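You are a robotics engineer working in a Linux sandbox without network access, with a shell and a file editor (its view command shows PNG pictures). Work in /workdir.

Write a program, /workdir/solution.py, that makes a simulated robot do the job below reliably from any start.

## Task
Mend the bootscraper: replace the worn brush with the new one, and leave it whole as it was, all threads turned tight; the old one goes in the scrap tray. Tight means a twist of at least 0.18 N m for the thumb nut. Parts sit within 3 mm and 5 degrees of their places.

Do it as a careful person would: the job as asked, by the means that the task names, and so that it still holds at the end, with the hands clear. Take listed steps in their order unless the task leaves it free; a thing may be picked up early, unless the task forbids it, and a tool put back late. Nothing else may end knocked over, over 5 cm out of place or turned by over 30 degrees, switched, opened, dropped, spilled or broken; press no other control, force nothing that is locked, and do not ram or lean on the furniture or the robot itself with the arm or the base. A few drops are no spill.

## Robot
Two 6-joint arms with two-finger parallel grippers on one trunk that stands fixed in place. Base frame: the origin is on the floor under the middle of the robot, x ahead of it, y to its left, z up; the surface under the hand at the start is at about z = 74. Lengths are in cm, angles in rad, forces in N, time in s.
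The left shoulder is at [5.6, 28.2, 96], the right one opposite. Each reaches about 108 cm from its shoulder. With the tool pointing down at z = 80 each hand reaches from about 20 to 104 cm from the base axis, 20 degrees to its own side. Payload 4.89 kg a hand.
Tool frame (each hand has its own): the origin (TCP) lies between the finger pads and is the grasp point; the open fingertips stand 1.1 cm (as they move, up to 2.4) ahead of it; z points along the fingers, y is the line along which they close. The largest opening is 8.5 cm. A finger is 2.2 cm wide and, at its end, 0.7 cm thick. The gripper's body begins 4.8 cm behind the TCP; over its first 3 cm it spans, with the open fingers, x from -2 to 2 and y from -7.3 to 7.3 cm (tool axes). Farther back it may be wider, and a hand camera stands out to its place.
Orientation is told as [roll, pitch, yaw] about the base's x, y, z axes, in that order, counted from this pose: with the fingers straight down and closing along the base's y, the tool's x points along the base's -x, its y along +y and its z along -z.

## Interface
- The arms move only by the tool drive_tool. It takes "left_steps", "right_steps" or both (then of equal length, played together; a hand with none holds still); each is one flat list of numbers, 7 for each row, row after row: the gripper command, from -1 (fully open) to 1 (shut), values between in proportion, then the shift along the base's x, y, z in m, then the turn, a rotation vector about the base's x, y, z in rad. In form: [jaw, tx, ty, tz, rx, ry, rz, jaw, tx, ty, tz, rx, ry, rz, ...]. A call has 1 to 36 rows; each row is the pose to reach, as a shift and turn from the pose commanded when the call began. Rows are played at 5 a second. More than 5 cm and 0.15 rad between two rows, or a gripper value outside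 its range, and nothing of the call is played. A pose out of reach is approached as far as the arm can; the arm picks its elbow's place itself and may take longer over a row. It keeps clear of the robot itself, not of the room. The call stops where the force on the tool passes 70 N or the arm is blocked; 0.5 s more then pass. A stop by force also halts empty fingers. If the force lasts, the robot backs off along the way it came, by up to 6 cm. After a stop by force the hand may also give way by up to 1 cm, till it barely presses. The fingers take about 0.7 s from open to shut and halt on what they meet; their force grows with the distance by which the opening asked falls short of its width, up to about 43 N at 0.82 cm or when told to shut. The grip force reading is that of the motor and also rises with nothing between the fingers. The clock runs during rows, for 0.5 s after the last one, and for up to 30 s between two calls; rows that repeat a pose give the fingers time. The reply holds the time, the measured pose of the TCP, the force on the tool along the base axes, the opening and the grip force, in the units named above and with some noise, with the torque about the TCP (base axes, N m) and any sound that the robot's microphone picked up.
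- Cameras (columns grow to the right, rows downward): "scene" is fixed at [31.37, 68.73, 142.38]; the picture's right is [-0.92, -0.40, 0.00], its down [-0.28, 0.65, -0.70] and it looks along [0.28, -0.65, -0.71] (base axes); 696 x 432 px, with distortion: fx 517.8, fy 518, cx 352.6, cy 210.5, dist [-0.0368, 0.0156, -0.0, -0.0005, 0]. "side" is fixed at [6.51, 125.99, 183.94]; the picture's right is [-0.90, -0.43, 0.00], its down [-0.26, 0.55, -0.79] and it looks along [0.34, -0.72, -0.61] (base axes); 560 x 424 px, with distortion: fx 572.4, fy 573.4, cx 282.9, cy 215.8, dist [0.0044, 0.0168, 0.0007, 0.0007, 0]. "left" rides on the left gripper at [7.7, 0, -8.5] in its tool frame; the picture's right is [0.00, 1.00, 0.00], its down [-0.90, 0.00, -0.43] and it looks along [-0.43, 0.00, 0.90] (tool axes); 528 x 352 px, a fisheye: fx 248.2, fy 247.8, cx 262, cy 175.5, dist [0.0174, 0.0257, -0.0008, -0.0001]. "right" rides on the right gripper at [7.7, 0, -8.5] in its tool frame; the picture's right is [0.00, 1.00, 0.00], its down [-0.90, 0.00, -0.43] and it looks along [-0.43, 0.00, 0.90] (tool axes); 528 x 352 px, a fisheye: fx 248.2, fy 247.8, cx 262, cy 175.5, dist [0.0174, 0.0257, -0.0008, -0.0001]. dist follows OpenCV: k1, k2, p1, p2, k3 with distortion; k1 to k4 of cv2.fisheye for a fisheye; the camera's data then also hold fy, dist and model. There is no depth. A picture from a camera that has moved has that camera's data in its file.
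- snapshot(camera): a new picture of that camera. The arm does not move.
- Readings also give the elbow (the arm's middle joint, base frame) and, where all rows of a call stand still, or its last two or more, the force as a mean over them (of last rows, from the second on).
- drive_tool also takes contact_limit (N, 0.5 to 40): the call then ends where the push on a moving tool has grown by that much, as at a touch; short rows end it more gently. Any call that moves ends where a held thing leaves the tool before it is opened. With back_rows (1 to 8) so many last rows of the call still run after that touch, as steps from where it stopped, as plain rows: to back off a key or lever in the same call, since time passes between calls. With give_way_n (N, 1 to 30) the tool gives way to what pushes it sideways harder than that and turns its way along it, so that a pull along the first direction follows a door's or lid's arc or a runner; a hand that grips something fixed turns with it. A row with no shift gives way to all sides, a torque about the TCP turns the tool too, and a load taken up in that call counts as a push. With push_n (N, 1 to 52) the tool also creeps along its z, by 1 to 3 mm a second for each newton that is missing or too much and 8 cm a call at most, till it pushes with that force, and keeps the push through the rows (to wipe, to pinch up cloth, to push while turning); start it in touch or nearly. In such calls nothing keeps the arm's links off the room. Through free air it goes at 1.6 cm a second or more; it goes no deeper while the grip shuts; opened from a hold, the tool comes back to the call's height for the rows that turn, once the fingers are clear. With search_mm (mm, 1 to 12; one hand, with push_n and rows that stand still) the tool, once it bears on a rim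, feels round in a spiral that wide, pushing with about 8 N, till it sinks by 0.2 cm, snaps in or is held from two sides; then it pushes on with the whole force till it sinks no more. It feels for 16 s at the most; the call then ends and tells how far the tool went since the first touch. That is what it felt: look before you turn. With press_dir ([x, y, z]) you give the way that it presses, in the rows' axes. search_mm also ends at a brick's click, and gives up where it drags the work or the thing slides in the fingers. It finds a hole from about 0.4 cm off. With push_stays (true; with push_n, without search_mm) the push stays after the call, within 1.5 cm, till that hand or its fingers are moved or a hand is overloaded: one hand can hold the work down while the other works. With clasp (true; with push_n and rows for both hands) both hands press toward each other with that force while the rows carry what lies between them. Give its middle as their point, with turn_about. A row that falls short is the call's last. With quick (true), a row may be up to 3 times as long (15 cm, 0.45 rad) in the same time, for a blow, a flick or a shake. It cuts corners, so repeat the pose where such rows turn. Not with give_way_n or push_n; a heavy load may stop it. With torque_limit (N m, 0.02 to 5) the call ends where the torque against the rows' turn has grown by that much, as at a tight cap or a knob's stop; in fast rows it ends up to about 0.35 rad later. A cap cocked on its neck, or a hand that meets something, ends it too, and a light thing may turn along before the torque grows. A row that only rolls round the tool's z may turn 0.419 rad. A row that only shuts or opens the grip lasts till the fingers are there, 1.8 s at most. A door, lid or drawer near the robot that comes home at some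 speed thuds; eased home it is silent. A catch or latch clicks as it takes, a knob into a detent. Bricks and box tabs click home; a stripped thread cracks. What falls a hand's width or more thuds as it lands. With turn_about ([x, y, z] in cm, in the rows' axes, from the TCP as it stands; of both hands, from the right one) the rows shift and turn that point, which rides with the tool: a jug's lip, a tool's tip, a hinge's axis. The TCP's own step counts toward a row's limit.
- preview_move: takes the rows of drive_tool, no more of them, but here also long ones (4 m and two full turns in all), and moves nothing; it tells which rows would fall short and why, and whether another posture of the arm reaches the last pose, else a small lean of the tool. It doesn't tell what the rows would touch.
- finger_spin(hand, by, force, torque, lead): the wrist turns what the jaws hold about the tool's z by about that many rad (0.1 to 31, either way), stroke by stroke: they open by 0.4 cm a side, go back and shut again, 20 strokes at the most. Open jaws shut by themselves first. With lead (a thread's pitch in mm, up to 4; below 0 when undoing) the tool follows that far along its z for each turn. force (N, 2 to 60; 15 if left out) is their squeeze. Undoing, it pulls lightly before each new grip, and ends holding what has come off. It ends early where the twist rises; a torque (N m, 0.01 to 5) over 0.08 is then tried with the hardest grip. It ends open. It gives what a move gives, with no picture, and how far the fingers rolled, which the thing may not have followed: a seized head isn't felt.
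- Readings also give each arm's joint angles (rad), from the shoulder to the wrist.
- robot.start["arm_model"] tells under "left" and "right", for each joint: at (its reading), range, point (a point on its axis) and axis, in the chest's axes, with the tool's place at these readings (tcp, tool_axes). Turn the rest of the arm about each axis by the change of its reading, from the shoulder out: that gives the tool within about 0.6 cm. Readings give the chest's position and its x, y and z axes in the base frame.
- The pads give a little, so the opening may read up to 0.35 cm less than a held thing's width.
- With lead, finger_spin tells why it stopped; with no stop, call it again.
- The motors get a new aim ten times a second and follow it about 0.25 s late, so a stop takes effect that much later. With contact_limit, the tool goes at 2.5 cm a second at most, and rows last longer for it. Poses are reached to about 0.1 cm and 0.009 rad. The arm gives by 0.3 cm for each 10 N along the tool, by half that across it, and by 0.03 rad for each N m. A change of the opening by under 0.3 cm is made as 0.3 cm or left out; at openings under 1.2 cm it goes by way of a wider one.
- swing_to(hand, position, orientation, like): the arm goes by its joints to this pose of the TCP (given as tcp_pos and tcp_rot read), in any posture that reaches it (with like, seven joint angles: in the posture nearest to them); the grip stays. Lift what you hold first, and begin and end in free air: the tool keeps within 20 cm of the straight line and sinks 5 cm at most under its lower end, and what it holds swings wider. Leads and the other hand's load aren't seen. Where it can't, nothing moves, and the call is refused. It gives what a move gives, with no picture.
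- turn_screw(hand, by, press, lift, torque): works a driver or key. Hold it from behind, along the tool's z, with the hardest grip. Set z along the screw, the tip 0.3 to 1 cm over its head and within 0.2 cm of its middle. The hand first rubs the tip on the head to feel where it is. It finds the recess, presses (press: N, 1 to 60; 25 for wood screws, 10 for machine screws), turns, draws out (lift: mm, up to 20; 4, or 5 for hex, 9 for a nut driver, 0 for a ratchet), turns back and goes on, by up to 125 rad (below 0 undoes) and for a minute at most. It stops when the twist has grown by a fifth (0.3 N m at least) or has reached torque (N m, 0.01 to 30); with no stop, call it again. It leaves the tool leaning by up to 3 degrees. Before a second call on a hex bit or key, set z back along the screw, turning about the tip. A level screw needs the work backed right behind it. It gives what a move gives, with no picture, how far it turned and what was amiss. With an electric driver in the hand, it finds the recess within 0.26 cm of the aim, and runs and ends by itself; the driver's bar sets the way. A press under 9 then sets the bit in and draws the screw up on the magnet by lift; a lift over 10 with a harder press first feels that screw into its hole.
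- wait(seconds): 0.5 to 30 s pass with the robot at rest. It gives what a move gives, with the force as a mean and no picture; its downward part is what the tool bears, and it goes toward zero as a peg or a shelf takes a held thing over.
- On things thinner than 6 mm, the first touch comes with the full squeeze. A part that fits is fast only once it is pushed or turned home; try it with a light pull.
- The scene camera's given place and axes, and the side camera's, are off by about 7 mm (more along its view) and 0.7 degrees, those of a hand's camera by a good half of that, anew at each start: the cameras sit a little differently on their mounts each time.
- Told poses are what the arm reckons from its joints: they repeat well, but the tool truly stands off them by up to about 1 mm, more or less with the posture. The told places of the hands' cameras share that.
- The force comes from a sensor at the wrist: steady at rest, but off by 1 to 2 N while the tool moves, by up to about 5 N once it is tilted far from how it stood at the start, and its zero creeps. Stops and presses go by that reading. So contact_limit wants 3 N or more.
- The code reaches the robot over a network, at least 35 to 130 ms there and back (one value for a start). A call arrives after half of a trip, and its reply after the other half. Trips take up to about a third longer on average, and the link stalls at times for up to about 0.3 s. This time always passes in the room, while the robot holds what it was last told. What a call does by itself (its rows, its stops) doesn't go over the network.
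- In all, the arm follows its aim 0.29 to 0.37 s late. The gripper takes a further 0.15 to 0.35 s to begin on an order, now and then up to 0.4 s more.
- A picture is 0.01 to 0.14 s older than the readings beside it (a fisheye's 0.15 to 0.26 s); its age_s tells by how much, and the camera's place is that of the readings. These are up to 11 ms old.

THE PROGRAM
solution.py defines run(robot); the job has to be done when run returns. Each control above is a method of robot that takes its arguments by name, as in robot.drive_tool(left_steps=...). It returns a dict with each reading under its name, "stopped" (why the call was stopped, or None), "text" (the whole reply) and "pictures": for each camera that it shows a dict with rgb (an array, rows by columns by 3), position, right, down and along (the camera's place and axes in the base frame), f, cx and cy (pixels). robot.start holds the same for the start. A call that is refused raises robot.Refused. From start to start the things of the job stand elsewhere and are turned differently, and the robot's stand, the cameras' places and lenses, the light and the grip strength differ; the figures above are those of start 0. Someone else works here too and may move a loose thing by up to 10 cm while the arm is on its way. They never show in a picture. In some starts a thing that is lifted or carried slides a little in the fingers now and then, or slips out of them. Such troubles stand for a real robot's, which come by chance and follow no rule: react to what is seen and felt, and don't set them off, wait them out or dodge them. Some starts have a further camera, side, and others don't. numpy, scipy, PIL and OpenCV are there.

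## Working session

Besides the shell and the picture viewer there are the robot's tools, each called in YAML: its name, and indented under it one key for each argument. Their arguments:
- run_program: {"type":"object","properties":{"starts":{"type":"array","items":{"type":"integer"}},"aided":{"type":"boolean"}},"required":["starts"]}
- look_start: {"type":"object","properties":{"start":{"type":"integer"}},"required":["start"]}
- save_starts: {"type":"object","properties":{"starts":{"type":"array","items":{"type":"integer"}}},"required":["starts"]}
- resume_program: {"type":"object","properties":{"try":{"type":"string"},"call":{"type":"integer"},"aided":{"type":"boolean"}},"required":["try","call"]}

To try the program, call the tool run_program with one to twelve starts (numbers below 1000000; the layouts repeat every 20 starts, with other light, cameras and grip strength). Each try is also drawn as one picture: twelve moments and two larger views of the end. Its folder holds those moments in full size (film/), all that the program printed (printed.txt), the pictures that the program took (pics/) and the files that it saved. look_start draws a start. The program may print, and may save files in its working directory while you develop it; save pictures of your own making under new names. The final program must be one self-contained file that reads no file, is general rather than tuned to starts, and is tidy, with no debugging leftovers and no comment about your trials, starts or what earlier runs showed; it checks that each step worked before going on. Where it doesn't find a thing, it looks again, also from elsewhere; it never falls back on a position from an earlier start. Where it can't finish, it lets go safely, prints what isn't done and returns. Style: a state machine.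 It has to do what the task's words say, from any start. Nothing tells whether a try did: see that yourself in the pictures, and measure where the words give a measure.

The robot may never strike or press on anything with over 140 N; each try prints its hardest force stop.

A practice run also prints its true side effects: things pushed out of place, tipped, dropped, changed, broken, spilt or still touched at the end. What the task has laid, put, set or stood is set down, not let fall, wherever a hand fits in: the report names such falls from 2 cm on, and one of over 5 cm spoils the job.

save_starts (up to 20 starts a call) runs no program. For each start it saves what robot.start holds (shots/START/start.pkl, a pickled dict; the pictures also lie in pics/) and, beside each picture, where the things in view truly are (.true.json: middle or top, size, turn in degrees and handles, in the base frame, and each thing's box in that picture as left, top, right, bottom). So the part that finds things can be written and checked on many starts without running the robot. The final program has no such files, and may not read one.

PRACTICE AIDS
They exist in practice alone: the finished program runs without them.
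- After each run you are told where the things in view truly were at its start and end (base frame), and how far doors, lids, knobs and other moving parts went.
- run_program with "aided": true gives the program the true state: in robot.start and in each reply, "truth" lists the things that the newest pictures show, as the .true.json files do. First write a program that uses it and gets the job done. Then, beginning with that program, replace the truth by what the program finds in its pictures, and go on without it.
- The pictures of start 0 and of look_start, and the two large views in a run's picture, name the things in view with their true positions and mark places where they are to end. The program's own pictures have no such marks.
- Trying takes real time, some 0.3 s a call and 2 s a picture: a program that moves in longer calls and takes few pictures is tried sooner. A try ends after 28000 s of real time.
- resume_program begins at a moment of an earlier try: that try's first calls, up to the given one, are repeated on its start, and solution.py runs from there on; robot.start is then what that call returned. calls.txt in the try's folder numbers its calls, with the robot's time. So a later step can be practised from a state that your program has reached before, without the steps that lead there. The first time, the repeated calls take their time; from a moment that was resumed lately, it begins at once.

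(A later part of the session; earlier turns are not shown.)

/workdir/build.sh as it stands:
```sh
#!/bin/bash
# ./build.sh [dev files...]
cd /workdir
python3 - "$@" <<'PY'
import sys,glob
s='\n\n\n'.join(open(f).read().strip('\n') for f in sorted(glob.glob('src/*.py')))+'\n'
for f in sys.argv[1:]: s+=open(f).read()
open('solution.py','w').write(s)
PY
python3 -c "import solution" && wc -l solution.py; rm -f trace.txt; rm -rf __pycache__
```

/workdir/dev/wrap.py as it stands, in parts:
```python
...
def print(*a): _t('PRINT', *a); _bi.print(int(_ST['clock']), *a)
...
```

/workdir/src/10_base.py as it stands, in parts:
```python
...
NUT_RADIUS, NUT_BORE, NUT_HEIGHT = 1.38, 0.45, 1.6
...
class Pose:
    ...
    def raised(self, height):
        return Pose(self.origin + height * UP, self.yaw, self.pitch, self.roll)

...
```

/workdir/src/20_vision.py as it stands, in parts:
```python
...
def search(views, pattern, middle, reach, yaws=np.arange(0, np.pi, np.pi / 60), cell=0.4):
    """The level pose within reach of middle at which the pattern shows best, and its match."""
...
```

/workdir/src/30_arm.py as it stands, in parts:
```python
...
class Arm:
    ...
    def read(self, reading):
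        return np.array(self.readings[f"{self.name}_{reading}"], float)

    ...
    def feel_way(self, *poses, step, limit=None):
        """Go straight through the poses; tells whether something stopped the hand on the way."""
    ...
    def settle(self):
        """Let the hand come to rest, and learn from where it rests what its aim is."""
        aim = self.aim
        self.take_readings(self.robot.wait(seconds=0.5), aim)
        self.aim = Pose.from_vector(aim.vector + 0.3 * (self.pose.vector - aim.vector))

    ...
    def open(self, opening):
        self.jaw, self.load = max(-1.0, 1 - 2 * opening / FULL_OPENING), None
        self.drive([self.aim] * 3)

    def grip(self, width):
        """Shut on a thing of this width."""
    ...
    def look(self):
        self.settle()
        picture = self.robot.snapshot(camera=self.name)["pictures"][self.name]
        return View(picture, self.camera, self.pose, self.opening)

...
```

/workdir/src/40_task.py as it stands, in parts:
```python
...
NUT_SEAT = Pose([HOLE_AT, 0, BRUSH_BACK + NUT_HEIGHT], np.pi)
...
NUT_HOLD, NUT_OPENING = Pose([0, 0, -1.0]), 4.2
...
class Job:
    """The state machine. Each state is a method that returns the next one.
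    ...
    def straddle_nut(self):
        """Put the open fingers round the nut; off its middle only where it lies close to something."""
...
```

```bash
cd /workdir && python3 - <<'E'
import glob,re,collections
for f in sorted(glob.glob('runs/0[123][0-9]_*/trace.txt')):
    if int(f[5:8])<18: continue
    L=[l for l in open(f) if 'finge r' in l or 'finge l' in l]
    u=[(re.search(r"rolled': (-?[\d.]+), 'strokes': (\d+)",l),'come off' in l, re.search(r'\[[-\d.]+, [-\d.]+, ([\d.]+)\]',l).group(1)) for l in L if 'by-' in l]
    d=[re.search(r"rolled': (-?[\d.]+), 'strokes': (\d+)",l) for l in L if 'by25' in l]
    if u: print(f[5:-10],len(u),'%.0f'%sum(float(m.group(1)) for m,_,_ in u if m),' '.join('%.1f/%s@%s%s'%(-float(m.group(1)),m.group(2),z[1:],'*' if o else '') for m,o,z in u if m),'| on',len(d),'%.0f'%sum(float(m.group(1)) for m in d if m))
E
```

```text
018_start100 4 -42 14.1/6@1.22 12.6/5@1.45 12.6/5@1.72 3.1/2@2.31* | on 3 39
018_start101 4 -42 14.0/5@1.03 12.6/5@1.23 12.6/5@1.47 3.1/2@2.02* | on 3 38
018_start102 5 -57 13.8/5@1.21 12.6/5@1.55 12.6/5@1.8 7.3/7@1.97 10.6/4@2.18* | on 3 38
018_start103 4 -42 13.8/5@1.15 12.6/5@1.42 12.6/5@1.76 3.1/2@2.3* | on 3 38
018_start104 3 -39 13.8/5@1.11 12.6/5@1.33 12.6/5@2.09* | on 3 38
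018_start105 4 -45 13.6/5@1.02 12.6/5@1.24 12.6/5@1.46 6.3/3@2.05* | on 3 38
018_start106 4 -47 13.6/5@1.01 12.6/5@1.27 12.6/5@1.61 8.7/7@2.27* | on 3 38
018_start107 4 -52 14.0/5@1.12 12.6/5@1.36 12.6/5@1.71 12.6/5@2.52* | on 3 38
018_start108 5 -50 13.6/5@1.09 12.6/5@1.3 12.6/5@1.47 7.3/5@1.65 4.2/2@1.93* | on 0 0
018_start109 4 -42 13.8/5@1.17 12.6/5@1.47 12.6/5@1.79 3.1/2@2.29* | on 4 46
018_start110 3 -39 13.8/5@1.05 12.6/5@1.26 12.6/5@1.96* | on 3 38
018_start111 4 -42 13.6/5@1.12 12.6/5@1.33 12.6/5@1.62 3.1/2@2.19* | on 3 38
019_start100 5 -51 14.1/6@1.1 12.6/5@1.42 12.6/5@1.68 7.4/7@1.85 4.7/3@1.88* | on 0 0
019_start101 3 -39 14.0/5@1.02 12.6/5@1.26 12.6/5@1.95* | on 3 38
019_start104 4 -42 13.8/5@1.2 12.6/5@1.44 12.6/5@1.67 3.1/2@2.21* | on 3 38
019_start105 3 -39 13.6/5@1.11 12.6/5@1.4 12.6/5@2.14* | on 3 40
019_start106 3 -39 13.6/5@1.13 12.6/5@1.41 12.6/5@2.2* | on 3 38
019_start108 4 -45 13.6/5@1.18 12.6/5@1.45 12.6/5@1.71 6.3/5@2.28* | on 3 38
019_start109 3 -39 13.8/5@1.18 12.6/5@1.42 12.7/5@2.15* | on 3 38
019_start111 4 -42 13.6/5@1.11 12.6/5@1.3 12.6/5@1.62 3.1/2@2.16* | on 0 0
020_start102 5 -56 13.8/5@1.22 12.6/5@1.53 12.6/5@1.81 9.4/6@2.36* 7.5/3@2.03* | on 3 38
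020_start103 4 -42 13.8/5@1.11 12.6/5@1.41 12.6/5@1.67 3.1/2@2.21* | on 3 38
020_start108 4 -45 13.6/5@1.23 12.6/5@1.5 12.6/5@1.77 6.3/5@2.34* | on 3 38
021_start112 5 -52 14.0/5@1.06 12.6/5@1.4 12.6/5@1.72 8.6/7@1.83 4.5/2@1.92* | on 3 38
021_start113 4 -42 13.6/5@1.22 12.6/5@1.52 12.6/5@1.76 3.1/2@2.3* | on 3 38
021_start114 4 -45 13.8/5@1.2 12.6/5@1.43 12.6/5@1.64 6.3/5@2.16* | on 3 38
021_start115 3 -39 13.8/5@1.09 12.6/5@1.32 12.6/5@2.13* | on 0 0
021_start116 9 -96 13.8/5@1.14 12.6/5@1.32 12.6/5@1.62 7.4/7@1.85 9.9/5@1.68 13.3/5@1.87 8.8/7@2.01 13.3/5@2.21 4.4/2@2.15* | on 3 38
021_start117 4 -45 13.1/5@1.05 12.6/5@1.24 12.6/5@1.51 6.3/5@2.11* | on 3 38
021_start118 4 -48 13.8/5@1.03 12.6/5@1.24 12.6/5@1.5 9.4/6@2.17* | on 3 40
021_start119 4 -42 13.8/5@1.18 12.6/5@1.52 12.6/5@1.82 3.1/2@2.35* | on 3 38
021_start120 5 -58 14.1/6@1.18 12.6/5@1.47 12.6/5@1.7 10.6/8@1.86 7.9/8@2.05* | on 3 37
021_start121 4 -42 14.0/5@1.09 12.6/5@1.36 12.6/5@1.77 3.1/2@2.28* | on 3 41
021_start122 4 -48 13.8/5@1.18 12.6/5@1.52 12.6/5@1.79 9.4/6@2.34* | on 3 38
021_start123 5 -53 13.8/5@1.1 12.6/5@1.4 12.6/5@1.65 9.4/6@1.81 4.4/2@1.91* | on 3 38
027_start124 4 -42 13.8/5@1.13 12.6/5@1.33 12.6/5@1.55 3.1/2@2.06* | on 3 38
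027_start125 3 -39 13.6/5@1.05 12.6/5@1.3 12.6/5@1.95* | on 3 38
027_start126 3 -39 13.6/5@1.0 12.6/5@1.22 12.6/5@1.92* | on 4 42
027_start127 4 -42 14.0/5@1.06 12.4/5@1.37 12.6/5@1.68 3.1/2@2.13* | on 3 38
027_start128 3 -39 13.6/5@1.08 12.6/5@1.34 12.7/5@2.06* | on 3 38
027_start129 3 -39 13.8/5@1.23 12.6/5@1.46 12.6/5@2.31* | on 3 38
027_start130 5 -57 13.8/5@1.13 12.6/5@1.35 12.6/5@1.64 7.9/6@1.71 10.6/4@1.97* | on 3 38
027_start131 3 -39 13.6/5@1.07 12.6/5@1.31 12.6/5@2.08* | on 3 38
027_start132 4 -45 14.0/5@1.18 12.6/5@1.5 12.6/5@1.7 6.3/5@2.26* | on 0 0
027_start133 3 -39 13.6/5@1.12 12.6/5@1.35 12.6/5@2.06* | on 3 38
030_start100 3 -39 14.1/6@1.07 12.6/5@1.31 12.6/5@2.0* | on 0 0
030_start102 3 -39 13.8/5@1.12 12.6/5@1.41 12.6/5@2.21* | on 0 0
030_start106 5 -56 13.6/5@1.09 12.6/5@1.35 12.6/5@1.7 9.4/6@1.83 7.3/5@1.98* | on 0 0
030_start108 3 -39 13.6/5@1.17 12.6/5@1.46 12.6/5@2.22* | on 0 0
030_start112 4 -42 14.0/5@1.07 12.6/5@1.37 12.6/5@1.68 3.1/2@2.17* | on 0 0
030_start116 4 -47 13.8/5@1.06 12.6/5@1.25 12.6/5@1.44 7.9/7@2.08* | on 0 0
030_start125 4 -42 13.6/5@1.07 12.6/5@1.24 12.6/5@1.53 3.1/2@1.98* | on 0 0
030_start130 4 -45 13.8/5@1.25 12.6/5@1.48 12.6/5@1.75 6.3/5@2.28* | on 0 0
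031_start101 4 -45 14.0/5@1.06 12.6/5@1.25 12.6/5@1.52 6.3/3@2.05* | on 0 0
031_start106 3 -39 13.6/5@1.12 12.6/5@1.4 12.6/5@2.05* | on 0 0
031_start108 3 -39 13.6/5@1.26 12.6/5@1.53 12.6/5@2.25* | on 0 0
031_start116 3 -39 13.8/5@1.14 12.6/5@1.43 12.6/5@2.26* | on 0 0
031_start125 4 -45 13.6/5@1.15 12.6/5@1.37 12.6/5@1.58 6.3/3@2.12* | on 0 0
031_start130 9 -100 13.8/5@1.23 12.6/5@1.48 12.6/5@1.69 8.6/7@1.81 13.8/5@1.46 7.4/7@1.54 11.3/7@1.72 12.6/5@1.91 7.5/3@1.87* | on 0 0
```

```bash
cd /workdir && python3 dev/mkresume.py 031_start130 348 look_at_nut_to_remove && cat > dev/pull.py <<'E'

def _pull(s):
    arm = s.fitter
    arm.open(NUT_OPENING); s.nut.pose = s.frame @ NUT_SEAT
    s.straddle_nut(); print('nut', s.nut.pose)
    arm.grip(2 * NUT_RADIUS)
    for k in range(8):
        stop = arm.feel_way(arm.aim.raised(0.15), step=0.1, limit=12); arm.settle()
        print(arm.pose, arm.read('force'), arm.read('moment'), stop)
        if stop: break
    arm.look()
_pull.__name__ = 'look_at_nut_to_remove'; Job.look_at_nut_to_remove = _pull
E
./build.sh dev/wrap.py dev/pull.py dev/resume.py
```

```text
1533 solution.py
```

resume_program:
  try: "031_start130"
  call: 56
  aided: true

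```text
start 130: the program ran to its end; ended at 397 s after 35 calls; force stops 0; side effects: none; picture: runs/032_start130/film.png
truly, at the start (base frame, cm): scraper frame middle [63.8, -7.0, 79.8], turned -85.0 degrees; new brush middle [65.4, -36.4, 76.6], turned -174.0 degrees; thumb nut middle [64.9, -18.5, 79.0], turned -85.0 degrees; worn brush middle [63.8, -7.0, 78.6], turned -85.0 degrees; scrap tray top [66.6, 23.9, 75.0], turned 2.0 degrees; scrap tray middle [66.6, 23.9, 75.9], turned 2.0 degrees; scraper kit board middle [67.7, -2.1, 74.3], turned -88.0 degrees
truly, at the end (base frame, cm): scraper frame middle [63.8, -7.1, 79.8], turned -85.0 degrees; new brush middle [65.4, -36.4, 76.6], turned -174.0 degrees; thumb nut middle [64.9, -18.5, 79.7], turned -15.0 degrees; worn brush middle [63.8, -7.0, 78.6], turned -85.0 degrees; scrap tray top [66.6, 23.9, 75.0], turned 2.0 degrees; scrap tray middle [66.6, 23.9, 75.9], turned 2.0 degrees; scraper kit board middle [67.7, -2.1, 74.3], turned -88.0 degrees
361 nut [64.83 -18.27 80.27 | -0.5 0.3 95.52]
365 [64.86 -18.28 81.29 | 0.1 -0.1 95.68] [ 0.  -0.1 -3.3] [ 0.02  0.02 -0.01] False
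367 [64.88 -18.28 81.58 | 0.1 -0.1 95.68] [-0.1 -0.1 -1.4] [ 0.01 -0.01 -0.01] False
369 [64.88 -18.28 81.66 | 0.1 -0.1 95.68] [ 0.1 -0.1 -1.3] [ 0.01  0.03 -0.01] False
372 [64.86 -18.28 81.82 | 0.1 -0.1 95.68] [-0.2  0.5 -1.3] [-0.07 -0.02 -0.02] False
374 [64.86 -18.29 82.00 | 0.1 -0.1 95.68] [ 0.  -0.1 -1.1] [0.01 0.01 0.  ] False
376 [64.87 -18.27 82.08 | 0.1 -0.1 95.68] [ 0.   0.2 -1.3] [-0.01  0.   -0.01] False
379 [64.87 -18.27 82.28 | 0.1 -0.1 95.68] [ 0.3  0.3 -1.3] [-0.04  0.03 -0.01] False
381 [64.90 -18.29 82.44 | 0.1 -0.1 95.68] [ 0.1 -0.3 -0.7] [ 0.05  0.02 -0.01] False
396 Not done: the new brush isn't fitted; the nut isn't tightened on the new brush
```

```bash
cd /workdir && ls && wc -l src/* && cat build.sh && cat src/10_base.py
```

```text
build.sh
dev
pics
runs
shots
solution.py
src
start0
tr.sh
v
  152 src/10_base.py
  469 src/20_vision.py
  174 src/30_arm.py
  630 src/40_task.py
 1425 total
#!/bin/bash
# ./build.sh [dev files...]
cd /workdir
python3 - "$@" <<'PY'
import sys,glob
s='\n\n\n'.join(open(f).read().strip('\n') for f in sorted(glob.glob('src/*.py')))+'\n'
for f in sys.argv[1:]: s+=open(f).read()
open('solution.py','w').write(s)
PY
python3 -c "import solution" && wc -l solution.py; rm -f trace.txt; rm -rf __pycache__
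"""Mend the bootscraper: swap its worn brush for the new one.

A state machine. The hand cameras find the parts by their colours and
outlines, and calibrate their own mounts on the scraper's board. Every state
checks its result and names the next state. Lengths are in cm, angles in rad.
"""
from collections import Counter, namedtuple
from itertools import cycle
from operator import attrgetter, itemgetter

import cv2
import numpy as np
from scipy.optimize import least_squares
from scipy.spatial.transform import Rotation

# The kit's measures.
TABLE_Z = 74.0
MAT = 0.6
BOARD_LENGTH, BOARD_WIDTH, BOARD_HEIGHT, BOARD_BEVEL = 30.0, 18.0, 2.0, 0.17
WALL_END, WALL_INSIDE, WALL_OUTSIDE, WALL_HEIGHT = 6.3, 4.6, 8.6, 8.5
HOLE_AT, HOLE_RADIUS = 11.5, 0.475
STUD_HEIGHT, PIN_HEIGHT = 2.7, 1.4
BRUSH_LENGTH, BRUSH_WIDTH, BRUSH_BACK = 26.0, 4.0, 1.6
BRISTLE_END, BRISTLE_HEIGHT = 7.0, 2.4
NUT_RADIUS, NUT_BORE, NUT_HEIGHT = 1.38, 0.45, 1.6
NUT_HEAD, COLLAR_RADIUS = 1.0, 0.88
TRAY_LENGTH, TRAY_WIDTH, TRAY_HEIGHT, TRAY_FLOOR = 29.0, 10.5, 2.6, 0.4
THREAD_PITCH_MM = 1.25

# The robot's measures.
TOOL_DOWN = np.diag([-1.0, 1.0, -1.0])
FULL_OPENING = 8.51
WRIST_ABOVE, WRIST_BEHIND, WRIST_ASIDE = 24.2, 10.0, 13.3
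ARM_STRETCH, WRIST_RANGE = 80.8, 2.9

UP = np.array([0.0, 0.0, 1.0])


def wrap(angle):
    return (angle + np.pi) % (2 * np.pi) - np.pi


def heading(yaw):
    return np.array([np.cos(yaw), np.sin(yaw), 0.0])


def turn(angles):
    """The rotation matrix of [roll, pitch, yaw]."""
    return Rotation.from_euler("xyz", angles).as_matrix()


def ramp(value, zero, one):
    return np.clip((value - zero) / (one - zero), 0.0, 1.0)


def at_height(point, z):
    return np.array([point[0], point[1], z])


def apart(a, b):
    """The distance between two points, seen from above."""
    return float(np.hypot(a[0] - b[0], a[1] - b[1]))


def fingertip(opening):
    """How far the fingertips stand ahead of the TCP."""
    return float(np.interp(opening, [0, 2.9, 4.25, 5.9, 8.5],
                           [2.37, 2.34, 2.18, 1.88, 1.05]))


class Pose:
    """A place and an orientation: of a hand, its TCP; of a thing, the middle of its top face."""

    def __init__(self, origin, yaw=0.0, pitch=0.0, roll=0.0):
        self.origin = np.array(origin, float)
        self.yaw, self.pitch, self.roll = float(yaw), float(pitch), float(roll)
        self.axes = turn([roll, pitch, yaw])

    @classmethod
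    def from_vector(cls, v):
        return cls(v[:3], v[5], v[4], v[3])

    @classmethod
    def from_axes(cls, origin, axes):
        return cls.from_vector([*origin, *Rotation.from_matrix(axes).as_euler("xyz")])

    @property
    def vector(self):
        return np.array([*self.origin, self.roll, self.pitch, self.yaw])

    @property
    def tilt(self):
        return float(np.arccos(np.clip(self.axes[2, 2], -1, 1)))

    @property
    def inverse(self):
        return Pose.from_axes(self.to_own([0, 0, 0]), self.axes.T)

    def __matmul__(self, inner):
        """The pose that inner describes in this pose's own frame."""
        return Pose.from_axes(self.to_base(inner.origin), self.axes @ inner.axes)

    def raised(self, height):
        return Pose(self.origin + height * UP, self.yaw, self.pitch, self.roll)

    def levelled(self, z=None):
        return Pose(self.origin if z is None else at_height(self.origin, z), self.yaw)

    def to_base(self, points):
        return self.origin + np.asarray(points, float) @ self.axes.T

    def to_own(self, points):
        return (np.asarray(points, float) - self.origin) @ self.axes

    def reversed(self):
        """The same place, counted from the other end."""
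        return Pose(self.origin, wrap(self.yaw + np.pi), -self.pitch, -self.roll)

    def facing(self, yaw):
        """This pose or its reverse, whichever points more nearly along yaw."""
        return self if np.cos(self.yaw - yaw) >= 0 else self.reversed()


def leaning(roll):
    """A brush that is rolled about its length, seen from a flat one with the same middle line and lowest point."""
    rolled = Pose([0, 0, 0], roll=roll)
    sag = np.abs(rolled.axes[2]) @ [0, BRUSH_WIDTH / 2, BRUSH_BACK / 2]
    return Pose((sag - BRUSH_BACK) * UP, roll=roll) @ Pose(BRUSH_BACK / 2 * UP)


def unrolled(brush):
    return brush @ leaning(brush.roll).inverse


def on_its_side(brush):
    return abs(brush.roll) > 0.9


def flank(brush):
    """The upper flank of a rolled brush, in the brush's own frame."""
    side = np.sign(brush.roll)
    return Pose([0, side * BRUSH_WIDTH / 2, -BRUSH_BACK / 2], roll=-side * np.pi / 2)


def path_through(poses, step, turn_step=0.12):
    """The poses after the first, with as many between them as such steps need."""
    path = []
    for start, end in zip(poses, poses[1:]):
        change = end.vector - start.vector
        count = int(max(np.linalg.norm(change[:3]) / step, np.linalg.norm(change[3:]) / turn_step)) + 1
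        path += [Pose.from_vector(start.vector + change * (k + 1) / count) for k in range(count)]
    return path
```

```bash
cd /workdir && cat src/40_task.py
```

```text
# ----------------------------------------------------------------- the job

MAT_Z = TABLE_Z + MAT
BOARD_Z = MAT_Z + BOARD_HEIGHT
CARRY_Z = BOARD_Z + STUD_HEIGHT + 1.0 + BRUSH_BACK      # a brush or the nut passes over the stud
OVER_WALLS_Z = BOARD_Z + WALL_HEIGHT + 2.0 + BRUSH_BACK
ON_THREAD_Z = BOARD_Z + STUD_HEIGHT - 0.18 + NUT_HEIGHT  # a nut below this has the stud's tip in its bore
KIT_SPREAD = 24.0                                       # farther beside the scraper stands the leaflet

# Places in the tray's frame and in the scraper's, whose x points to the stud.
IN_TRAY = Pose([0, 0, TRAY_FLOOR - TRAY_HEIGHT + BRUSH_BACK])
SEAT = Pose([0, 0, BRUSH_BACK], np.pi)
NUT_SEAT = Pose([HOLE_AT, 0, BRUSH_BACK + NUT_HEIGHT], np.pi)
BRUSH_RESTS = [Pose([u, 0, BRUSH_BACK - BOARD_HEIGHT], np.pi / 2) for u in (23.0, 28.0)]
NUT_RESTS = [Pose([12.3, side * 6.2, NUT_HEIGHT], np.pi) for side in (1, -1)]

# How things lie in the hand; a brush is held by its near end and points away from the camera.
BRUSH_HOLDS, BRUSH_OPENING = [Pose([u, 0, -0.9]) for u in (8.8, 10.3, 11.8)], 5.6
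NUT_HOLD, NUT_OPENING = Pose([0, 0, -1.0]), 4.2
# A fallen nut is taken with the hand pitched or rolled, and so much higher that the fingertips stay clear.
NUT_SLANTS = [Pose([0, 0, 0], 0, pitch, roll) @ Pose(back * UP)
              for pitch, roll, back in ((-0.35, 0, 0.25), (0, 0, 0), (0, 0.3, 0.6), (0, -0.3, 0.6), (0.35, 0, 0.25))]
NEAR_HOLE, FAR_HOLE, FAR_END = (Pose([u, 0, 0]) for u in (-HOLE_AT, HOLE_AT, BRUSH_LENGTH / 2))
HOLES = np.array([NEAR_HOLE.origin, FAR_HOLE.origin])
UNDERSIDE = np.array([(u, v, -BRUSH_BACK) for u in np.linspace(-13, 13, 27) for v in (-2, 2)])

TWIST, PROOF_TWIST = 0.35, 0.25                         # N m: applied, and checked; 0.18 is asked for
VISITS_ALLOWED = 12


class Thing:
    """How a thing looks at each roll it may have, at about what height, and where it was last seen."""

    def __init__(self, name, patterns, z, measure, outline=None):
        self.name, self.patterns, self.z, self.measure, self.outline = name, patterns, z, measure, outline
        self.pose = None


class Job:
    """The state machine. Each state is a method that returns the next one.

    The states named look_at_... judge how far the work has come, and so check
    the steps before them. After a setback the hands set down what they hold,
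    and the work goes on from the last of these states.
    """

    def __init__(self, robot):
        self.robot = robot
        self.fitter, self.remover = Arm(robot, "right"), Arm(robot, "left")
        self.scraper = Thing("scraper", {0.0: FRAME_PATTERN}, BOARD_Z, self.measure_flat, BOARD_OUTLINE)
        self.tray = Thing("tray", {0.0: TRAY_PATTERN}, MAT_Z + TRAY_HEIGHT, self.measure_flat, TRAY_OUTLINE)
        self.worn = Thing("worn brush", WORN_BRUSH_PATTERNS, MAT_Z + BRUSH_BACK + 1.0, self.measure_brush)
        self.new = Thing("new brush", NEW_BRUSH_PATTERNS, MAT_Z + BRUSH_BACK + 1.0, self.measure_brush)
        self.nut = Thing("nut", {0.0: NUT_PATTERN}, BOARD_Z + NUT_HEIGHT, self.measure_nut)
        self.hold, self.lean = None, 0.0    # the held thing's pose in the hand, and apart from that its roll
        self.nut_tilt, self.wary = 0.0, False   # after a setback, the nut may have fallen over
        self.swings = cycle((0.0, 0.008, -0.008, 0.016, -0.016))
        self.to_do = {self.worn: "the worn brush isn't in the tray",
                      self.new: "the new brush isn't fitted",
                      self.nut: "the nut isn't tightened on the new brush"}

    def run(self):
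        state = checkpoint = self.survey
        visits = Counter()
        while state is not None and visits[state] < VISITS_ALLOWED:
            visits[state] += 1
            if state.__name__.startswith("look_at"):
                checkpoint = state
            try:
                state = state()
            except (Setback, self.robot.Refused) as setback:
                print(f"{state.__name__}: {setback}")
                self.with_both_arms(Arm.let_go)
                state, self.wary = checkpoint, True
        for action in (Arm.let_go, Arm.park, Arm.go_home):
            self.with_both_arms(action)
        print("Not done: " + "; ".join(self.to_do.values()) if self.to_do else
              f"Done. The nut bears a twist of {PROOF_TWIST} N m without turning.")

    def with_both_arms(self, action):
        for arm in (self.fitter, self.remover):
            try:
                action(arm)
            except (Setback, self.robot.Refused) as setback:
                print(f"{action.__name__}: {setback}")

    # States: getting to know the place

    def survey(self):
        """Find the scraper roughly in the first pictures."""
        pictures, middle = self.robot.start["pictures"], np.array([65.0, 0.0, BOARD_Z])
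        hands = [View(pictures[arm.name], arm.camera, arm.pose, arm.opening)
                 for arm in (self.fitter, self.remover)]
        scene = [View(pictures["scene"], Camera(pictures["scene"]))]
        pose, _ = max((search(views, FRAME_PATTERN, middle, 45, cell=0.5) for views in (hands, scene)),
                      key=lambda found: found[1])
        self.scraper.pose = pose.facing(-np.pi / 2)
        return self.look_at_scraper

    def look_at_scraper(self):
        """Calibrate the cameras; the hand at the nut's end of the scraper is to be the fitter."""
        for arm in (self.remover, self.fitter):
            if not arm.camera.calibrated:
                self.calibrate(arm)
        for _ in range(2):
            seat = self.frame @ NUT_SEAT
            self.remover.park()
            if search([self.fitter.look_at(seat)], NUT_PATTERN, seat.origin, 1.5, [0], 0.15)[1] > 0.7:
                self.nut.pose, self.worn.pose = seat, self.frame @ SEAT
                return self.look_at_nut_to_remove
            self.scraper.pose, self.fitter, self.remover = self.frame.reversed(), self.remover, self.fitter
        self.find(self.fitter, self.scraper)
        raise Setback("the nut doesn't show on either end")

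    # States: taking the nut off

    def look_at_nut_to_remove(self):
        self.track_frame(self.fitter, self.find(self.fitter, self.nut))
        u, v, _ = self.frame.to_own(self.nut.pose.origin)
        if self.on_stud(self.nut.pose) and not self.nut_tilt:
            return self.unscrew_nut
        if self.nut_tilt or (abs(v) < WALL_INSIDE and abs(u) < BOARD_LENGTH / 2):
            self.straddle_nut()
            return self.lay_nut_aside
        return self.look_at_worn_brush

    def unscrew_nut(self):
        arm = self.fitter
        self.straddle_nut()
        for _ in range(4):
            if "come off" in arm.spin(by=-25.0, lead=-THREAD_PITCH_MM, force=25, torque=1.0):
                return self.lay_nut_aside
        arm.open(NUT_OPENING)
        return self.look_at_nut_to_remove

    def lay_nut_aside(self):
        arm, rest = self.fitter, self.nut_rest()
        arm.grip(2 * NUT_RADIUS)
        if self.nut_tilt:
            return self.stand_nut_up
        self.carry_nut(rest)
        self.set_down(arm, self.nut, rest)
        return self.look_at_nut_to_remove

    def stand_nut_up(self):
        """A fallen nut is set down with the hand tipped out over the board's end, which turns its head upward."""
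        arm, rest = self.fitter, self.nut_rest().reversed()
        tipped = Pose(rest.origin, rest.yaw, min(self.nut_tilt + arm.aim.pitch, 0.96))
        self.carry_nut(rest)
        arm.move(tipped.raised(2.5) @ self.hold.inverse, step=1.0)
        self.set_down(arm, self.nut, tipped)
        arm.move(arm.aim @ Pose(4 * UP), step=0.5)
        return self.look_at_nut_to_remove

    # States: scrapping the worn brush

    def look_at_worn_brush(self):
        arm = self.remover
        self.find(arm, self.tray)
        view = self.find(arm, self.worn)
        if self.in_tray(self.worn.pose):
            self.to_do.pop(self.worn, None)
            return self.look_at_new_brush
        self.track_frame(arm, view)
        return self.scrap_worn_brush

    def scrap_worn_brush(self):
        arm = self.remover
        self.tray.pose = self.tray.pose.facing(self.handy_yaw(arm))
        self.pick_brush(arm, self.worn)
        self.bring_over(arm, self.worn, self.tray, IN_TRAY)
        self.set_down(arm, self.worn, self.tray.pose @ IN_TRAY)
        return self.look_at_worn_brush

    # States: fitting the new brush

    def look_at_new_brush(self):
        self.locate_frame(self.fitter)
        self.find(self.fitter, self.new)
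        if self.is_seated(self.new.pose):
            self.to_do.pop(self.new, None)
            return self.look_at_nut_to_fit
        return self.fit_new_brush

    def fit_new_brush(self):
        """Each time that the far hole has missed the pin, the brush is swung another way about the stud."""
        arm = self.fitter
        self.pick_brush(arm, self.new)
        if abs(self.lean) > 0.08:
            return self.lay_new_brush_flat
        self.bring_over(arm, self.new, self.scraper, SEAT)
        seat = self.thread_on_stud(arm) @ NEAR_HOLE @ Pose([0, 0, 0], next(self.swings)) @ FAR_HOLE
        arm.true_up(seat.raised(PIN_HEIGHT + 0.4) @ self.hold.inverse)
        self.set_down(arm, self.new, seat)
        return self.look_at_new_brush

    def lay_new_brush_flat(self):
        """A brush that is held askew goes onto the mat, held end first, and turned back enough to settle flat."""
        arm = self.fitter
        turned_back = Pose([0, 0, 0], pitch=-0.03, roll=np.clip(self.lean, -0.6, 0.6) - self.lean)
        rests = [(self.frame @ rest).facing(self.handy_yaw(arm)) for rest in BRUSH_RESTS]
        tools = [rest @ turned_back @ self.hold.inverse for rest in rests + [rest.reversed() for rest in rests]]
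        rest = self.first_free_grip(arm, tools, arm.opening + 1.6) @ self.hold
        self.carry_brush(arm, self.new, rest)
        arm.move(rest.raised(3) @ self.hold.inverse, step=1.0)
        self.set_down(arm, self.new, rest)
        arm.move(arm.aim @ Pose(3 * UP), step=0.5)
        return self.look_at_new_brush

    # States: putting the nut back

    def look_at_nut_to_fit(self):
        self.track_frame(self.fitter, self.find(self.fitter, self.nut))
        self.straddle_nut()
        if self.nut_tilt or apart(self.hold.origin, NUT_HOLD.origin) > 0.1:
            return self.lay_nut_aside
        return self.tighten_nut if self.on_stud(self.nut.pose) else self.start_nut

    def start_nut(self):
        """Press the nut onto the stud, and feel round for the stud if it doesn't sink."""
        arm, seat = self.fitter, self.frame @ NUT_SEAT
        arm.grip(2 * NUT_RADIUS)
        self.carry_nut(seat)
        arm.feel_way(seat.raised(0.3) @ self.hold.inverse, step=0.15, limit=3)
        for feeling_round in ({}, {"search_mm": 3}):
            stop = arm.drive([arm.aim] * 10, push_n=8, **feeling_round) or ""
            arm.aim, self.nut.pose = arm.pose, arm.pose @ self.hold
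            if "sank" in stop or self.nut.pose.origin[2] < ON_THREAD_Z:
                return self.tighten_nut
        return self.lay_nut_aside

    def tighten_nut(self):
        for _ in range(4):
            if self.fitter.spin(by=25.0, lead=THREAD_PITCH_MM, force=20, torque=TWIST):
                break
        self.fitter.open(NUT_OPENING)
        return self.check_nut

    def check_nut(self):
        self.nut.pose = self.frame @ NUT_SEAT
        self.straddle_nut()
        if not self.bears_twist(self.fitter):
            raise Setback("the nut still turns")
        if self.nut.pose.origin[2] > (self.frame @ NUT_SEAT).origin[2] + 0.3:
            return self.unscrew_nut
        del self.to_do[self.nut]
        return None

    # Finding things

    @property
    def frame(self):
        return self.scraper.pose

    def inward_yaw(self, arm):
        """The direction along the scraper from this hand's end to its middle."""
        return self.frame.reversed().yaw if arm is self.fitter else self.frame.yaw

    def handy_yaw(self, arm):
        """Midway between pointing away from the robot and pointing into the scraper."""
        return self.inward_yaw(arm) + arm.side * np.pi / 4

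    def lookouts(self, arm, thing):
        """Where to look for a thing, from what height and how far around: where it was, then all over."""
        place = thing.pose
        if place is None:
            place = Pose(self.frame.origin - 27 * heading(self.inward_yaw(arm)), self.frame.yaw + np.pi / 2)
        else:
            yield place.facing(self.handy_yaw(arm)), LOOK_Z, 3
        yield place.facing(self.handy_yaw(arm)), LOOK_Z, 24
        yield Pose(place.origin, place.yaw + np.pi / 2).facing(self.handy_yaw(arm)), HIGH_Z, 24
        for x, y in ((55, 30), (75, 30), (75, 0), (55, 0), (55, -20)):
            yield Pose([x, arm.side * y, TABLE_Z]), HIGH_Z, 24

    def find(self, arm, thing):
        """Search for a thing's colours and measure its pose. Gives the view that shows it."""
        (self.remover if arm is self.fitter else self.fitter).park()
        for lookout, z, reach in self.lookouts(arm, thing):
            view = arm.look_at(lookout, z)
            guesses = self.sightings(thing, view, lookout, reach, 0.7 if reach < 10 else 0.55)
            if not guesses:
                continue
            best = guesses[0].facing(self.handy_yaw(arm))
            if z != LOOK_Z or apart(best.origin, lookout.origin) > 2.5 or abs(np.sin(best.yaw - lookout.yaw)) > 0.3:
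                view = arm.look_at(best)
                guesses = self.sightings(thing, view, best, 8, 0.4)
            for guess in guesses:
                pose = thing.measure(thing, view, guess, arm)
                if pose is not None:
                    thing.pose = pose if thing.pose is None or thing is self.nut else pose.facing(thing.pose.yaw)
                    return view
        raise Setback(f"the {thing.name} wasn't found")

    def sightings(self, thing, view, place, reach, least):
        """The poses near a place at which the thing's colours show well enough, the likeliest first."""
        options = dict(yaws=[self.inward_yaw(self.fitter)], cell=0.2) if thing is self.nut else {}
        found = []
        for roll, pattern in thing.patterns.items():
            pose, score = search([view], pattern, at_height(place.origin, thing.z), reach, **options)
            astray = thing is not self.scraper and abs(self.frame.to_own(pose.origin)[1]) > KIT_SPREAD
            if not astray and score > (0.8 if roll else least):
                found.append((score - 0.05 * abs(roll), pose @ leaning(roll)))
        return [pose for _, pose in sorted(found, key=itemgetter(0), reverse=True)]

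    def measure_flat(self, thing, view, guess, arm):
        """The pose of the scraper or the tray, or None."""
        guesses = [guess @ Pose([shift, 0, 0]) for shift in (0, -0.8, 0.8)]
        found = best_fit(view, thing.outline, guesses, FLAT, calibrate=not arm.camera.calibrated,
                         boxes=wall_boxes(guess if thing is self.scraper else self.frame))
< truncated lines 310-349 >

    def has_moved(self, thing, view):
        found = fit([view], thing.outline, thing.pose, FLAT, boxes=wall_boxes(self.frame))
        return found.share < 0.6 or apart(found.pose.origin, thing.pose.origin) > 0.5

    def track_frame(self, arm, view):
        if self.has_moved(self.scraper, view):
            self.locate_frame(arm)

    def along_frame(self, yaw):
        """A lookout from which both ends of the board show."""
        return Pose(self.frame.origin + 1.7 * heading(yaw), yaw)

    def locate_frame(self, arm):
        self.find(arm, self.scraper)
        view = arm.look_at(self.along_frame(self.inward_yaw(arm)), CLOSE_Z)
        self.scraper.pose = self.measure_flat(self.scraper, view, self.frame, arm) or self.frame

    def calibrate(self, arm):
        """Fit the camera's mount and the scraper's pose together, to views from all sides."""
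        self.find(arm, self.scraper)
        inward = self.inward_yaw(arm)
        across = Pose(self.frame.origin, inward + np.pi / 2).facing(self.handy_yaw(arm))
        views = [arm.look_at(self.along_frame(inward + np.pi), CLOSE_Z),
                 arm.look_at(across @ Pose([6, 9, 0]), CLOSE_Z),
                 arm.look_at(across @ Pose([6, 0, 0]), LOOK_Z + 4),
                 arm.look_at(across @ Pose([6, -9, 0]), CLOSE_Z),
                 arm.look_at(self.along_frame(inward), CLOSE_Z)]
        found = fit(views, BOARD_OUTLINE, self.frame, FLAT, spans=(1.2, 0.7, 0.35, 0.15, 0.08),
                    boxes=wall_boxes(self.frame), calibrate=True)
        if found.share < 0.85:
            raise Setback("the views of the scraper don't agree")
        self.scraper.pose, arm.camera.mount = found.pose, found.mount

    # Judging where things are

    def on_stud(self, nut):
        return apart(nut.origin, (self.frame @ NUT_SEAT).origin) < 0.7

    def in_tray(self, brush):
        """Within the rim, there is nothing but the tray's floor to lie on."""
        spread = np.abs(self.tray.pose.to_own(brush.levelled().to_base(UNDERSIDE))).max(0)
        return spread[0] < TRAY_LENGTH / 2 - 0.2 and spread[1] < TRAY_WIDTH / 2 - 0.2

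    def is_seated(self, brush):
        seat = self.frame @ SEAT
        return np.all(np.abs(seat.to_own(brush.facing(seat.yaw).to_base(HOLES)) - HOLES) < (0.4, 0.4, 0.6))

    def over_pegs(self, points, margin):
        """Which of the points lie over the stud or the pin."""
        u, v, _ = self.frame.to_own(points).T
        return np.hypot(np.abs(u) - HOLE_AT, v) < HOLE_RADIUS + margin

    def hits(self, points, margin, with_brush=False):
        """Whether any of the points lies in the scraper or the tray's rim, or within the margin beside them."""
        u, v, z = self.frame.to_own(points).T
        hit = self.over_pegs(points, margin) & (z < np.where(u > 0, STUD_HEIGHT, PIN_HEIGHT))
        u, v = np.abs(u) - margin, np.abs(v)
        hit |= (u < BOARD_LENGTH / 2) & (v < BOARD_WIDTH / 2 + margin) & (z < -0.3)
        hit |= (u < WALL_END) & (v > WALL_INSIDE - margin) & (v < WALL_OUTSIDE + margin) & (z < WALL_HEIGHT)
        if with_brush:
            top = np.where(u < BRISTLE_END, BRUSH_BACK + BRISTLE_HEIGHT, BRUSH_BACK - 0.3)
            hit |= (u < BRUSH_LENGTH / 2) & (v < BRUSH_WIDTH / 2 + margin) & (z < top)
        if self.tray.pose is not None:
            u, v, z = self.tray.pose.to_own(points).T
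            outside = np.maximum(np.abs(u) - TRAY_LENGTH / 2, np.abs(v) - TRAY_WIDTH / 2)
            hit |= (outside > -0.3 - margin) & (outside < margin) & (z < -0.3)
        return bool(hit.any())

    def first_free_grip(self, arm, tools, opening, with_brush=False):
        """The first of these poses at which the hand can come down and shut without touching anything."""
        hand = np.vstack([hand_points(opening), hand_points(opening - 1.5)])
        for margin in (0.3, 0.0):
            for tool in tools:
                if arm.reaches(tool.raised(4)) and not self.hits(tool.to_base(hand), margin, with_brush):
                    return tool
        raise Setback("there is no room for a grip")

    # Handling the brushes

    def pick_brush(self, arm, brush):
        """Grip a brush by one end and lift it; off the pegs in stages, since its far end may catch there."""
        tool = self.straddle_brush(arm, brush)
        self.note_hold(tool, brush)
        arm.grip(BRUSH_WIDTH * abs(np.cos(self.lean)) + BRUSH_BACK * abs(np.sin(self.lean)))
        lift = max(CARRY_Z - BRUSH_BACK - brush.pose.to_base(UNDERSIDE)[:, 2].min(), 1.0)
        droops = []
        for height in np.linspace(0, lift, 4) if self.over_pegs(brush.pose.to_base(HOLES), 0.1).any() else [lift]:
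            arm.move(tool @ Pose(height / tool.axes[2, 2] * UP), step=0.4, limit=8)
            self.see_held_brush(arm, brush)
            droops.append(self.hold.pitch)
            if droops[-1] - droops[0] > 0.045:
                raise Setback(f"the {brush.name} tipped in the fingers")

    def straddle_brush(self, arm, brush):
        """Put the open fingers round one end of a brush, leaning with it if it lies steeply. Gives the hand's pose."""
        lying, toppled = brush.pose.facing(self.handy_yaw(arm)), on_its_side(brush.pose)
        opening = BRUSH_OPENING - toppled * (BRUSH_WIDTH - BRUSH_BACK - 0.6)

        def upper_face(pose):
            return pose @ flank(pose) if toppled else unrolled(pose)

        grips = [upper_face(way) @ hold.inverse for hold in BRUSH_HOLDS for way in (lying, lying.reversed())]
        tools = [Pose(grip.origin, grip.yaw, grip.pitch - np.clip(grip.pitch, -slant, slant), grip.roll)
                 for slant in (0.1, 0.25) for grip in grips]
        tool = self.first_free_grip(arm, tools, opening)
        arm.travel(tool @ Pose(4 * UP), opening)
        view, lying = arm.look(), lying.facing(tool.yaw)
        if toppled:
            seen = fit_flank(view, [lying], ALIGNED, 0.65)
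        else:
            seen = fit_end(view, [view.along_sight(unrolled(lying) @ NEAR_HOLE @ Pose([shift, 0, 0]), rise)
                                  for rise in (0, -0.8, 0.8, -2.0) for shift in (0, -0.4, 0.4)], ALIGNED)
        if seen is None:
            raise Setback(f"the {brush.name} isn't where it was")
        brush.pose = seen if toppled else seen @ FAR_HOLE
        grip = upper_face(brush.pose) @ upper_face(lying).inverse @ tool
        tool = Pose(grip.origin, grip.yaw, tool.pitch, tool.roll)
        arm.move(tool @ Pose(3 * UP), tool, step=0.4, limit=5)
        return tool

    def note_hold(self, tool, brush):
        in_hand = tool.inverse @ brush.pose
        self.hold, self.lean = unrolled(in_hand), in_hand.roll

    def see_held_brush(self, arm, brush):
        """Measure how the brush lies in the hand; the flat pads keep it straight, but it may slide or droop."""
        view = arm.look()
        hold = Pose([self.hold.origin[0], 0, self.hold.origin[2]], 0, self.hold.pitch)
        brush.pose = view.tool @ hold @ leaning(self.lean)
        if on_its_side(leaning(self.lean)):
            return view     # edge on, too little of it shows to measure
        end = fit_end(view, [view.tool @ Pose([shift, 0, drop], 0, droop) @ hold @ NEAR_HOLE
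                             for shift, drop in ((0, 0), (0, -0.5), (0.4, 0), (-0.4, 0))
                             for droop in (0, 0.12, 0.25, -0.12)], HELD)
        if end is None:
            raise Setback(f"the {brush.name} doesn't show in the fingers")
        brush.pose = end @ FAR_HOLE
        self.note_hold(view.tool, brush)
        if abs(self.hold.pitch) > 0.3:
            raise Setback(f"the {brush.name} droops too far")
        return view

    def plan_route(self, arm, start, goal):
        """Level poses of the held brush from start to goal: low and between the walls, if there is a way."""
        def through(*poses):
            tips = [arm.unwound(pose @ FAR_END) for pose in poses]
            return [tip @ FAR_END.inverse for tip in path_through(tips, 1.0, 0.05)]

        def is_free(path, margin):
            tools = [pose @ self.hold.inverse for pose in path]
            points = [pose.to_base(UNDERSIDE) for pose in path]
            return all(map(arm.reaches, tools)) and not self.hits(np.vstack(points), margin)

        start, goal = start.levelled(CARRY_Z), goal.levelled(CARRY_Z)
        mouth = Pose(at_height(self.frame.origin, CARRY_Z), self.inward_yaw(arm)) @ Pose([-WALL_END, 0, 0])
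        gates = [[mouth @ Pose([-4, 0, 0], angle) @ FAR_END.inverse, mouth @ Pose([4, 0, 0]) @ FAR_END.inverse]
                 for angle in (0, 0.4, -0.4, 0.8, -0.8)]
        paths = sorted((through(start, *way, goal) for way in ([], *gates, *(gate[::-1] for gate in gates))), key=len)
        for margin in (1.2, 0.6, 0.0):
            for path in paths:
                if is_free(path, margin):
                    return [start, *path]
        return through(start, start.levelled(OVER_WALLS_Z), goal.levelled(OVER_WALLS_Z), goal)

    def carry_brush(self, arm, brush, goal):
        """Bring the held brush over the goal, levelling it after each leg of the way. Gives the last view."""
        path, done, stops = self.plan_route(arm, unrolled(brush.pose), goal), 0, 0
        while stops < 4:
            leg = path[done:done + 14]
            try:
                stopped = arm.feel_way(*(pose @ self.hold.inverse for pose in leg), step=2.0, limit=6)
            finally:
                brush.pose = arm.pose @ self.hold
            view = self.see_held_brush(arm, brush)
            if stopped:
                nearest = np.argmin([np.linalg.norm((pose @ NEAR_HOLE).origin - arm.pose.origin) for pose in leg])
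                done, stops = max(done + nearest - 5, 0), stops + 1
            elif done + len(leg) < len(path):
                done += len(leg) - 1
            else:
                return view
        raise Setback(f"the {brush.name} meets something on its way")

    def bring_over(self, arm, brush, target, place):
        """Carry the held brush over its place on the scraper or in the tray, wherever that is by then."""
        for _ in range(3):
            view = self.carry_brush(arm, brush, target.pose @ place)
            if not self.has_moved(target, view):
                return
            pose = target.measure(target, view, search([view], target.patterns[0], target.pose.origin, 12)[0], arm)
            if pose is None:
                break
            target.pose = pose.facing(target.pose.yaw)
        raise Setback(f"the {target.name} isn't where it was")

    def thread_on_stud(self, arm):
        """Lower the held brush until the stud is in its hole. Gives the seat, as it was felt."""
        for nudge in np.vstack([[0, 0], [0, 0], ring(0.15, 6), ring(0.3, 8)]):
            seat = self.frame @ SEAT @ Pose([*nudge, 0])
            arm.true_up(seat.raised(STUD_HEIGHT + 0.5) @ self.hold.inverse)
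            if not arm.feel_way(seat.raised(PIN_HEIGHT + 0.4) @ self.hold.inverse, step=0.15, limit=4):
                return seat
            arm.move(arm.aim.raised(1.0), step=0.5)
            self.see_held_brush(arm, self.new)
        raise Setback("the stud didn't go into the hole")

    def set_down(self, arm, thing, place):
        """Lower the held thing to its place, and let go once it bears there."""
        thing.pose, tool = place, place @ self.hold.inverse
        arm.move(tool.raised(min(arm.aim.origin[2] - tool.origin[2], 2.0)), step=0.4, limit=5)
        if not arm.feel_way(tool.raised(-0.9), step=0.12, limit=4):
            raise Setback(f"nothing bears the {thing.name} where it should")
        arm.open(arm.opening + 1.5)

    # Handling the nut

    def nut_rest(self):
        return min((self.frame @ rest for rest in NUT_RESTS), key=lambda p: apart(p.origin, self.fitter.shoulder))

    def see_nut(self, guess):
        """The nut's pose, from close by; a fallen nut has no level face to measure."""
        if self.nut_tilt:
            return guess
        view = self.fitter.look()
        pose, _ = search([view], NUT_PATTERN, guess.origin, 1.5, [guess.yaw], 0.1)
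        guesses = [view.along_sight(start.levelled(), rise) for start in (guess, pose) for rise in (0, 0.7, -0.7)]
        found = best_fit(view, NUT_OUTLINE, [guess, guess.raised(0.7), guess.raised(-0.5), *guesses], UPRIGHT,
                         spans=(0.35, 0.15, 0.06))
        if found.share < 0.65:
            raise Setback("the nut isn't where it should be")
        self.nut.pose = found.pose
        return found.pose

    def straddle_nut(self):
        """Put the open fingers round the nut; off its middle only where it lies close to something."""
        arm, nut = self.fitter, self.nut.pose
        yaws = self.inward_yaw(arm) + np.array(sorted(np.arange(-12, 12) * np.pi / 12, key=abs))
        grips = [Pose(nut.origin, yaw) for yaw in ([nut.yaw] if 0 < self.nut_tilt < np.pi else yaws)]
        if self.nut_tilt:
            grips = [grip @ slant for slant in NUT_SLANTS for grip in grips]
        tools = [grip @ Pose([x, y, 0]) @ NUT_HOLD.inverse
                 for x, y in grid((0, 0.6, -0.6), (0, 0.35, -0.35)) for grip in grips]
        tool = self.first_free_grip(arm, tools, NUT_OPENING, with_brush=True)
        self.hold = Pose(tool.to_own(nut.origin))
        arm.travel(tool @ Pose(3 * UP), NUT_OPENING)
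        seen = self.see_nut(nut)
        if 0 < nut.origin[2] - seen.origin[2] < 0.6:
            seen = seen.levelled(nut.origin[2])
        tool = Pose(seen.origin, tool.yaw, tool.pitch, tool.roll) @ self.hold.inverse
        arm.move(tool @ Pose(2 * UP), tool, step=0.3, limit=5)

    def carry_nut(self, goal):
        """Lift the held nut and bring it over the goal, measuring how it lies in the fingers."""
        arm, goal = self.fitter, goal.levelled(CARRY_Z)

        def see_hold():
            self.hold = Pose(arm.pose.to_own(self.see_nut(arm.pose @ self.hold).origin))

        try:
            arm.move(arm.aim.levelled(CARRY_Z - self.hold.origin[2]), step=0.5, limit=12)
            see_hold()
            start, end = arm.aim.levelled(CARRY_Z - self.hold.origin[2]), arm.unwound(goal @ self.hold.inverse)
            hand = [tool.to_base(hand_points(2 * NUT_RADIUS)) for tool in path_through([start, end], 1.0)]
            over = [start.levelled(TRAVEL_Z), end.levelled(TRAVEL_Z)] if self.hits(np.vstack(hand), 0.3, True) else []
            arm.move(start, *over, end, step=1.0, limit=6)
            see_hold()
            arm.move(goal @ self.hold.inverse, step=0.5)
        finally:
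            self.nut.pose = (arm.pose @ self.hold).levelled()

    def bears_twist(self, arm):
        """Grip the nut and turn it on slowly. Tells whether the twist stopped the hand."""
        arm.grip(2 * NUT_RADIUS)
        stop = arm.drive(path_through([arm.aim, arm.aim @ Pose([0, 0, 0], -0.3)], 1.0, 0.015), torque_limit=PROOF_TWIST)
        arm.open(NUT_OPENING)
        return "torque" in (stop or "")


def run(robot):
    Job(robot).run()
```

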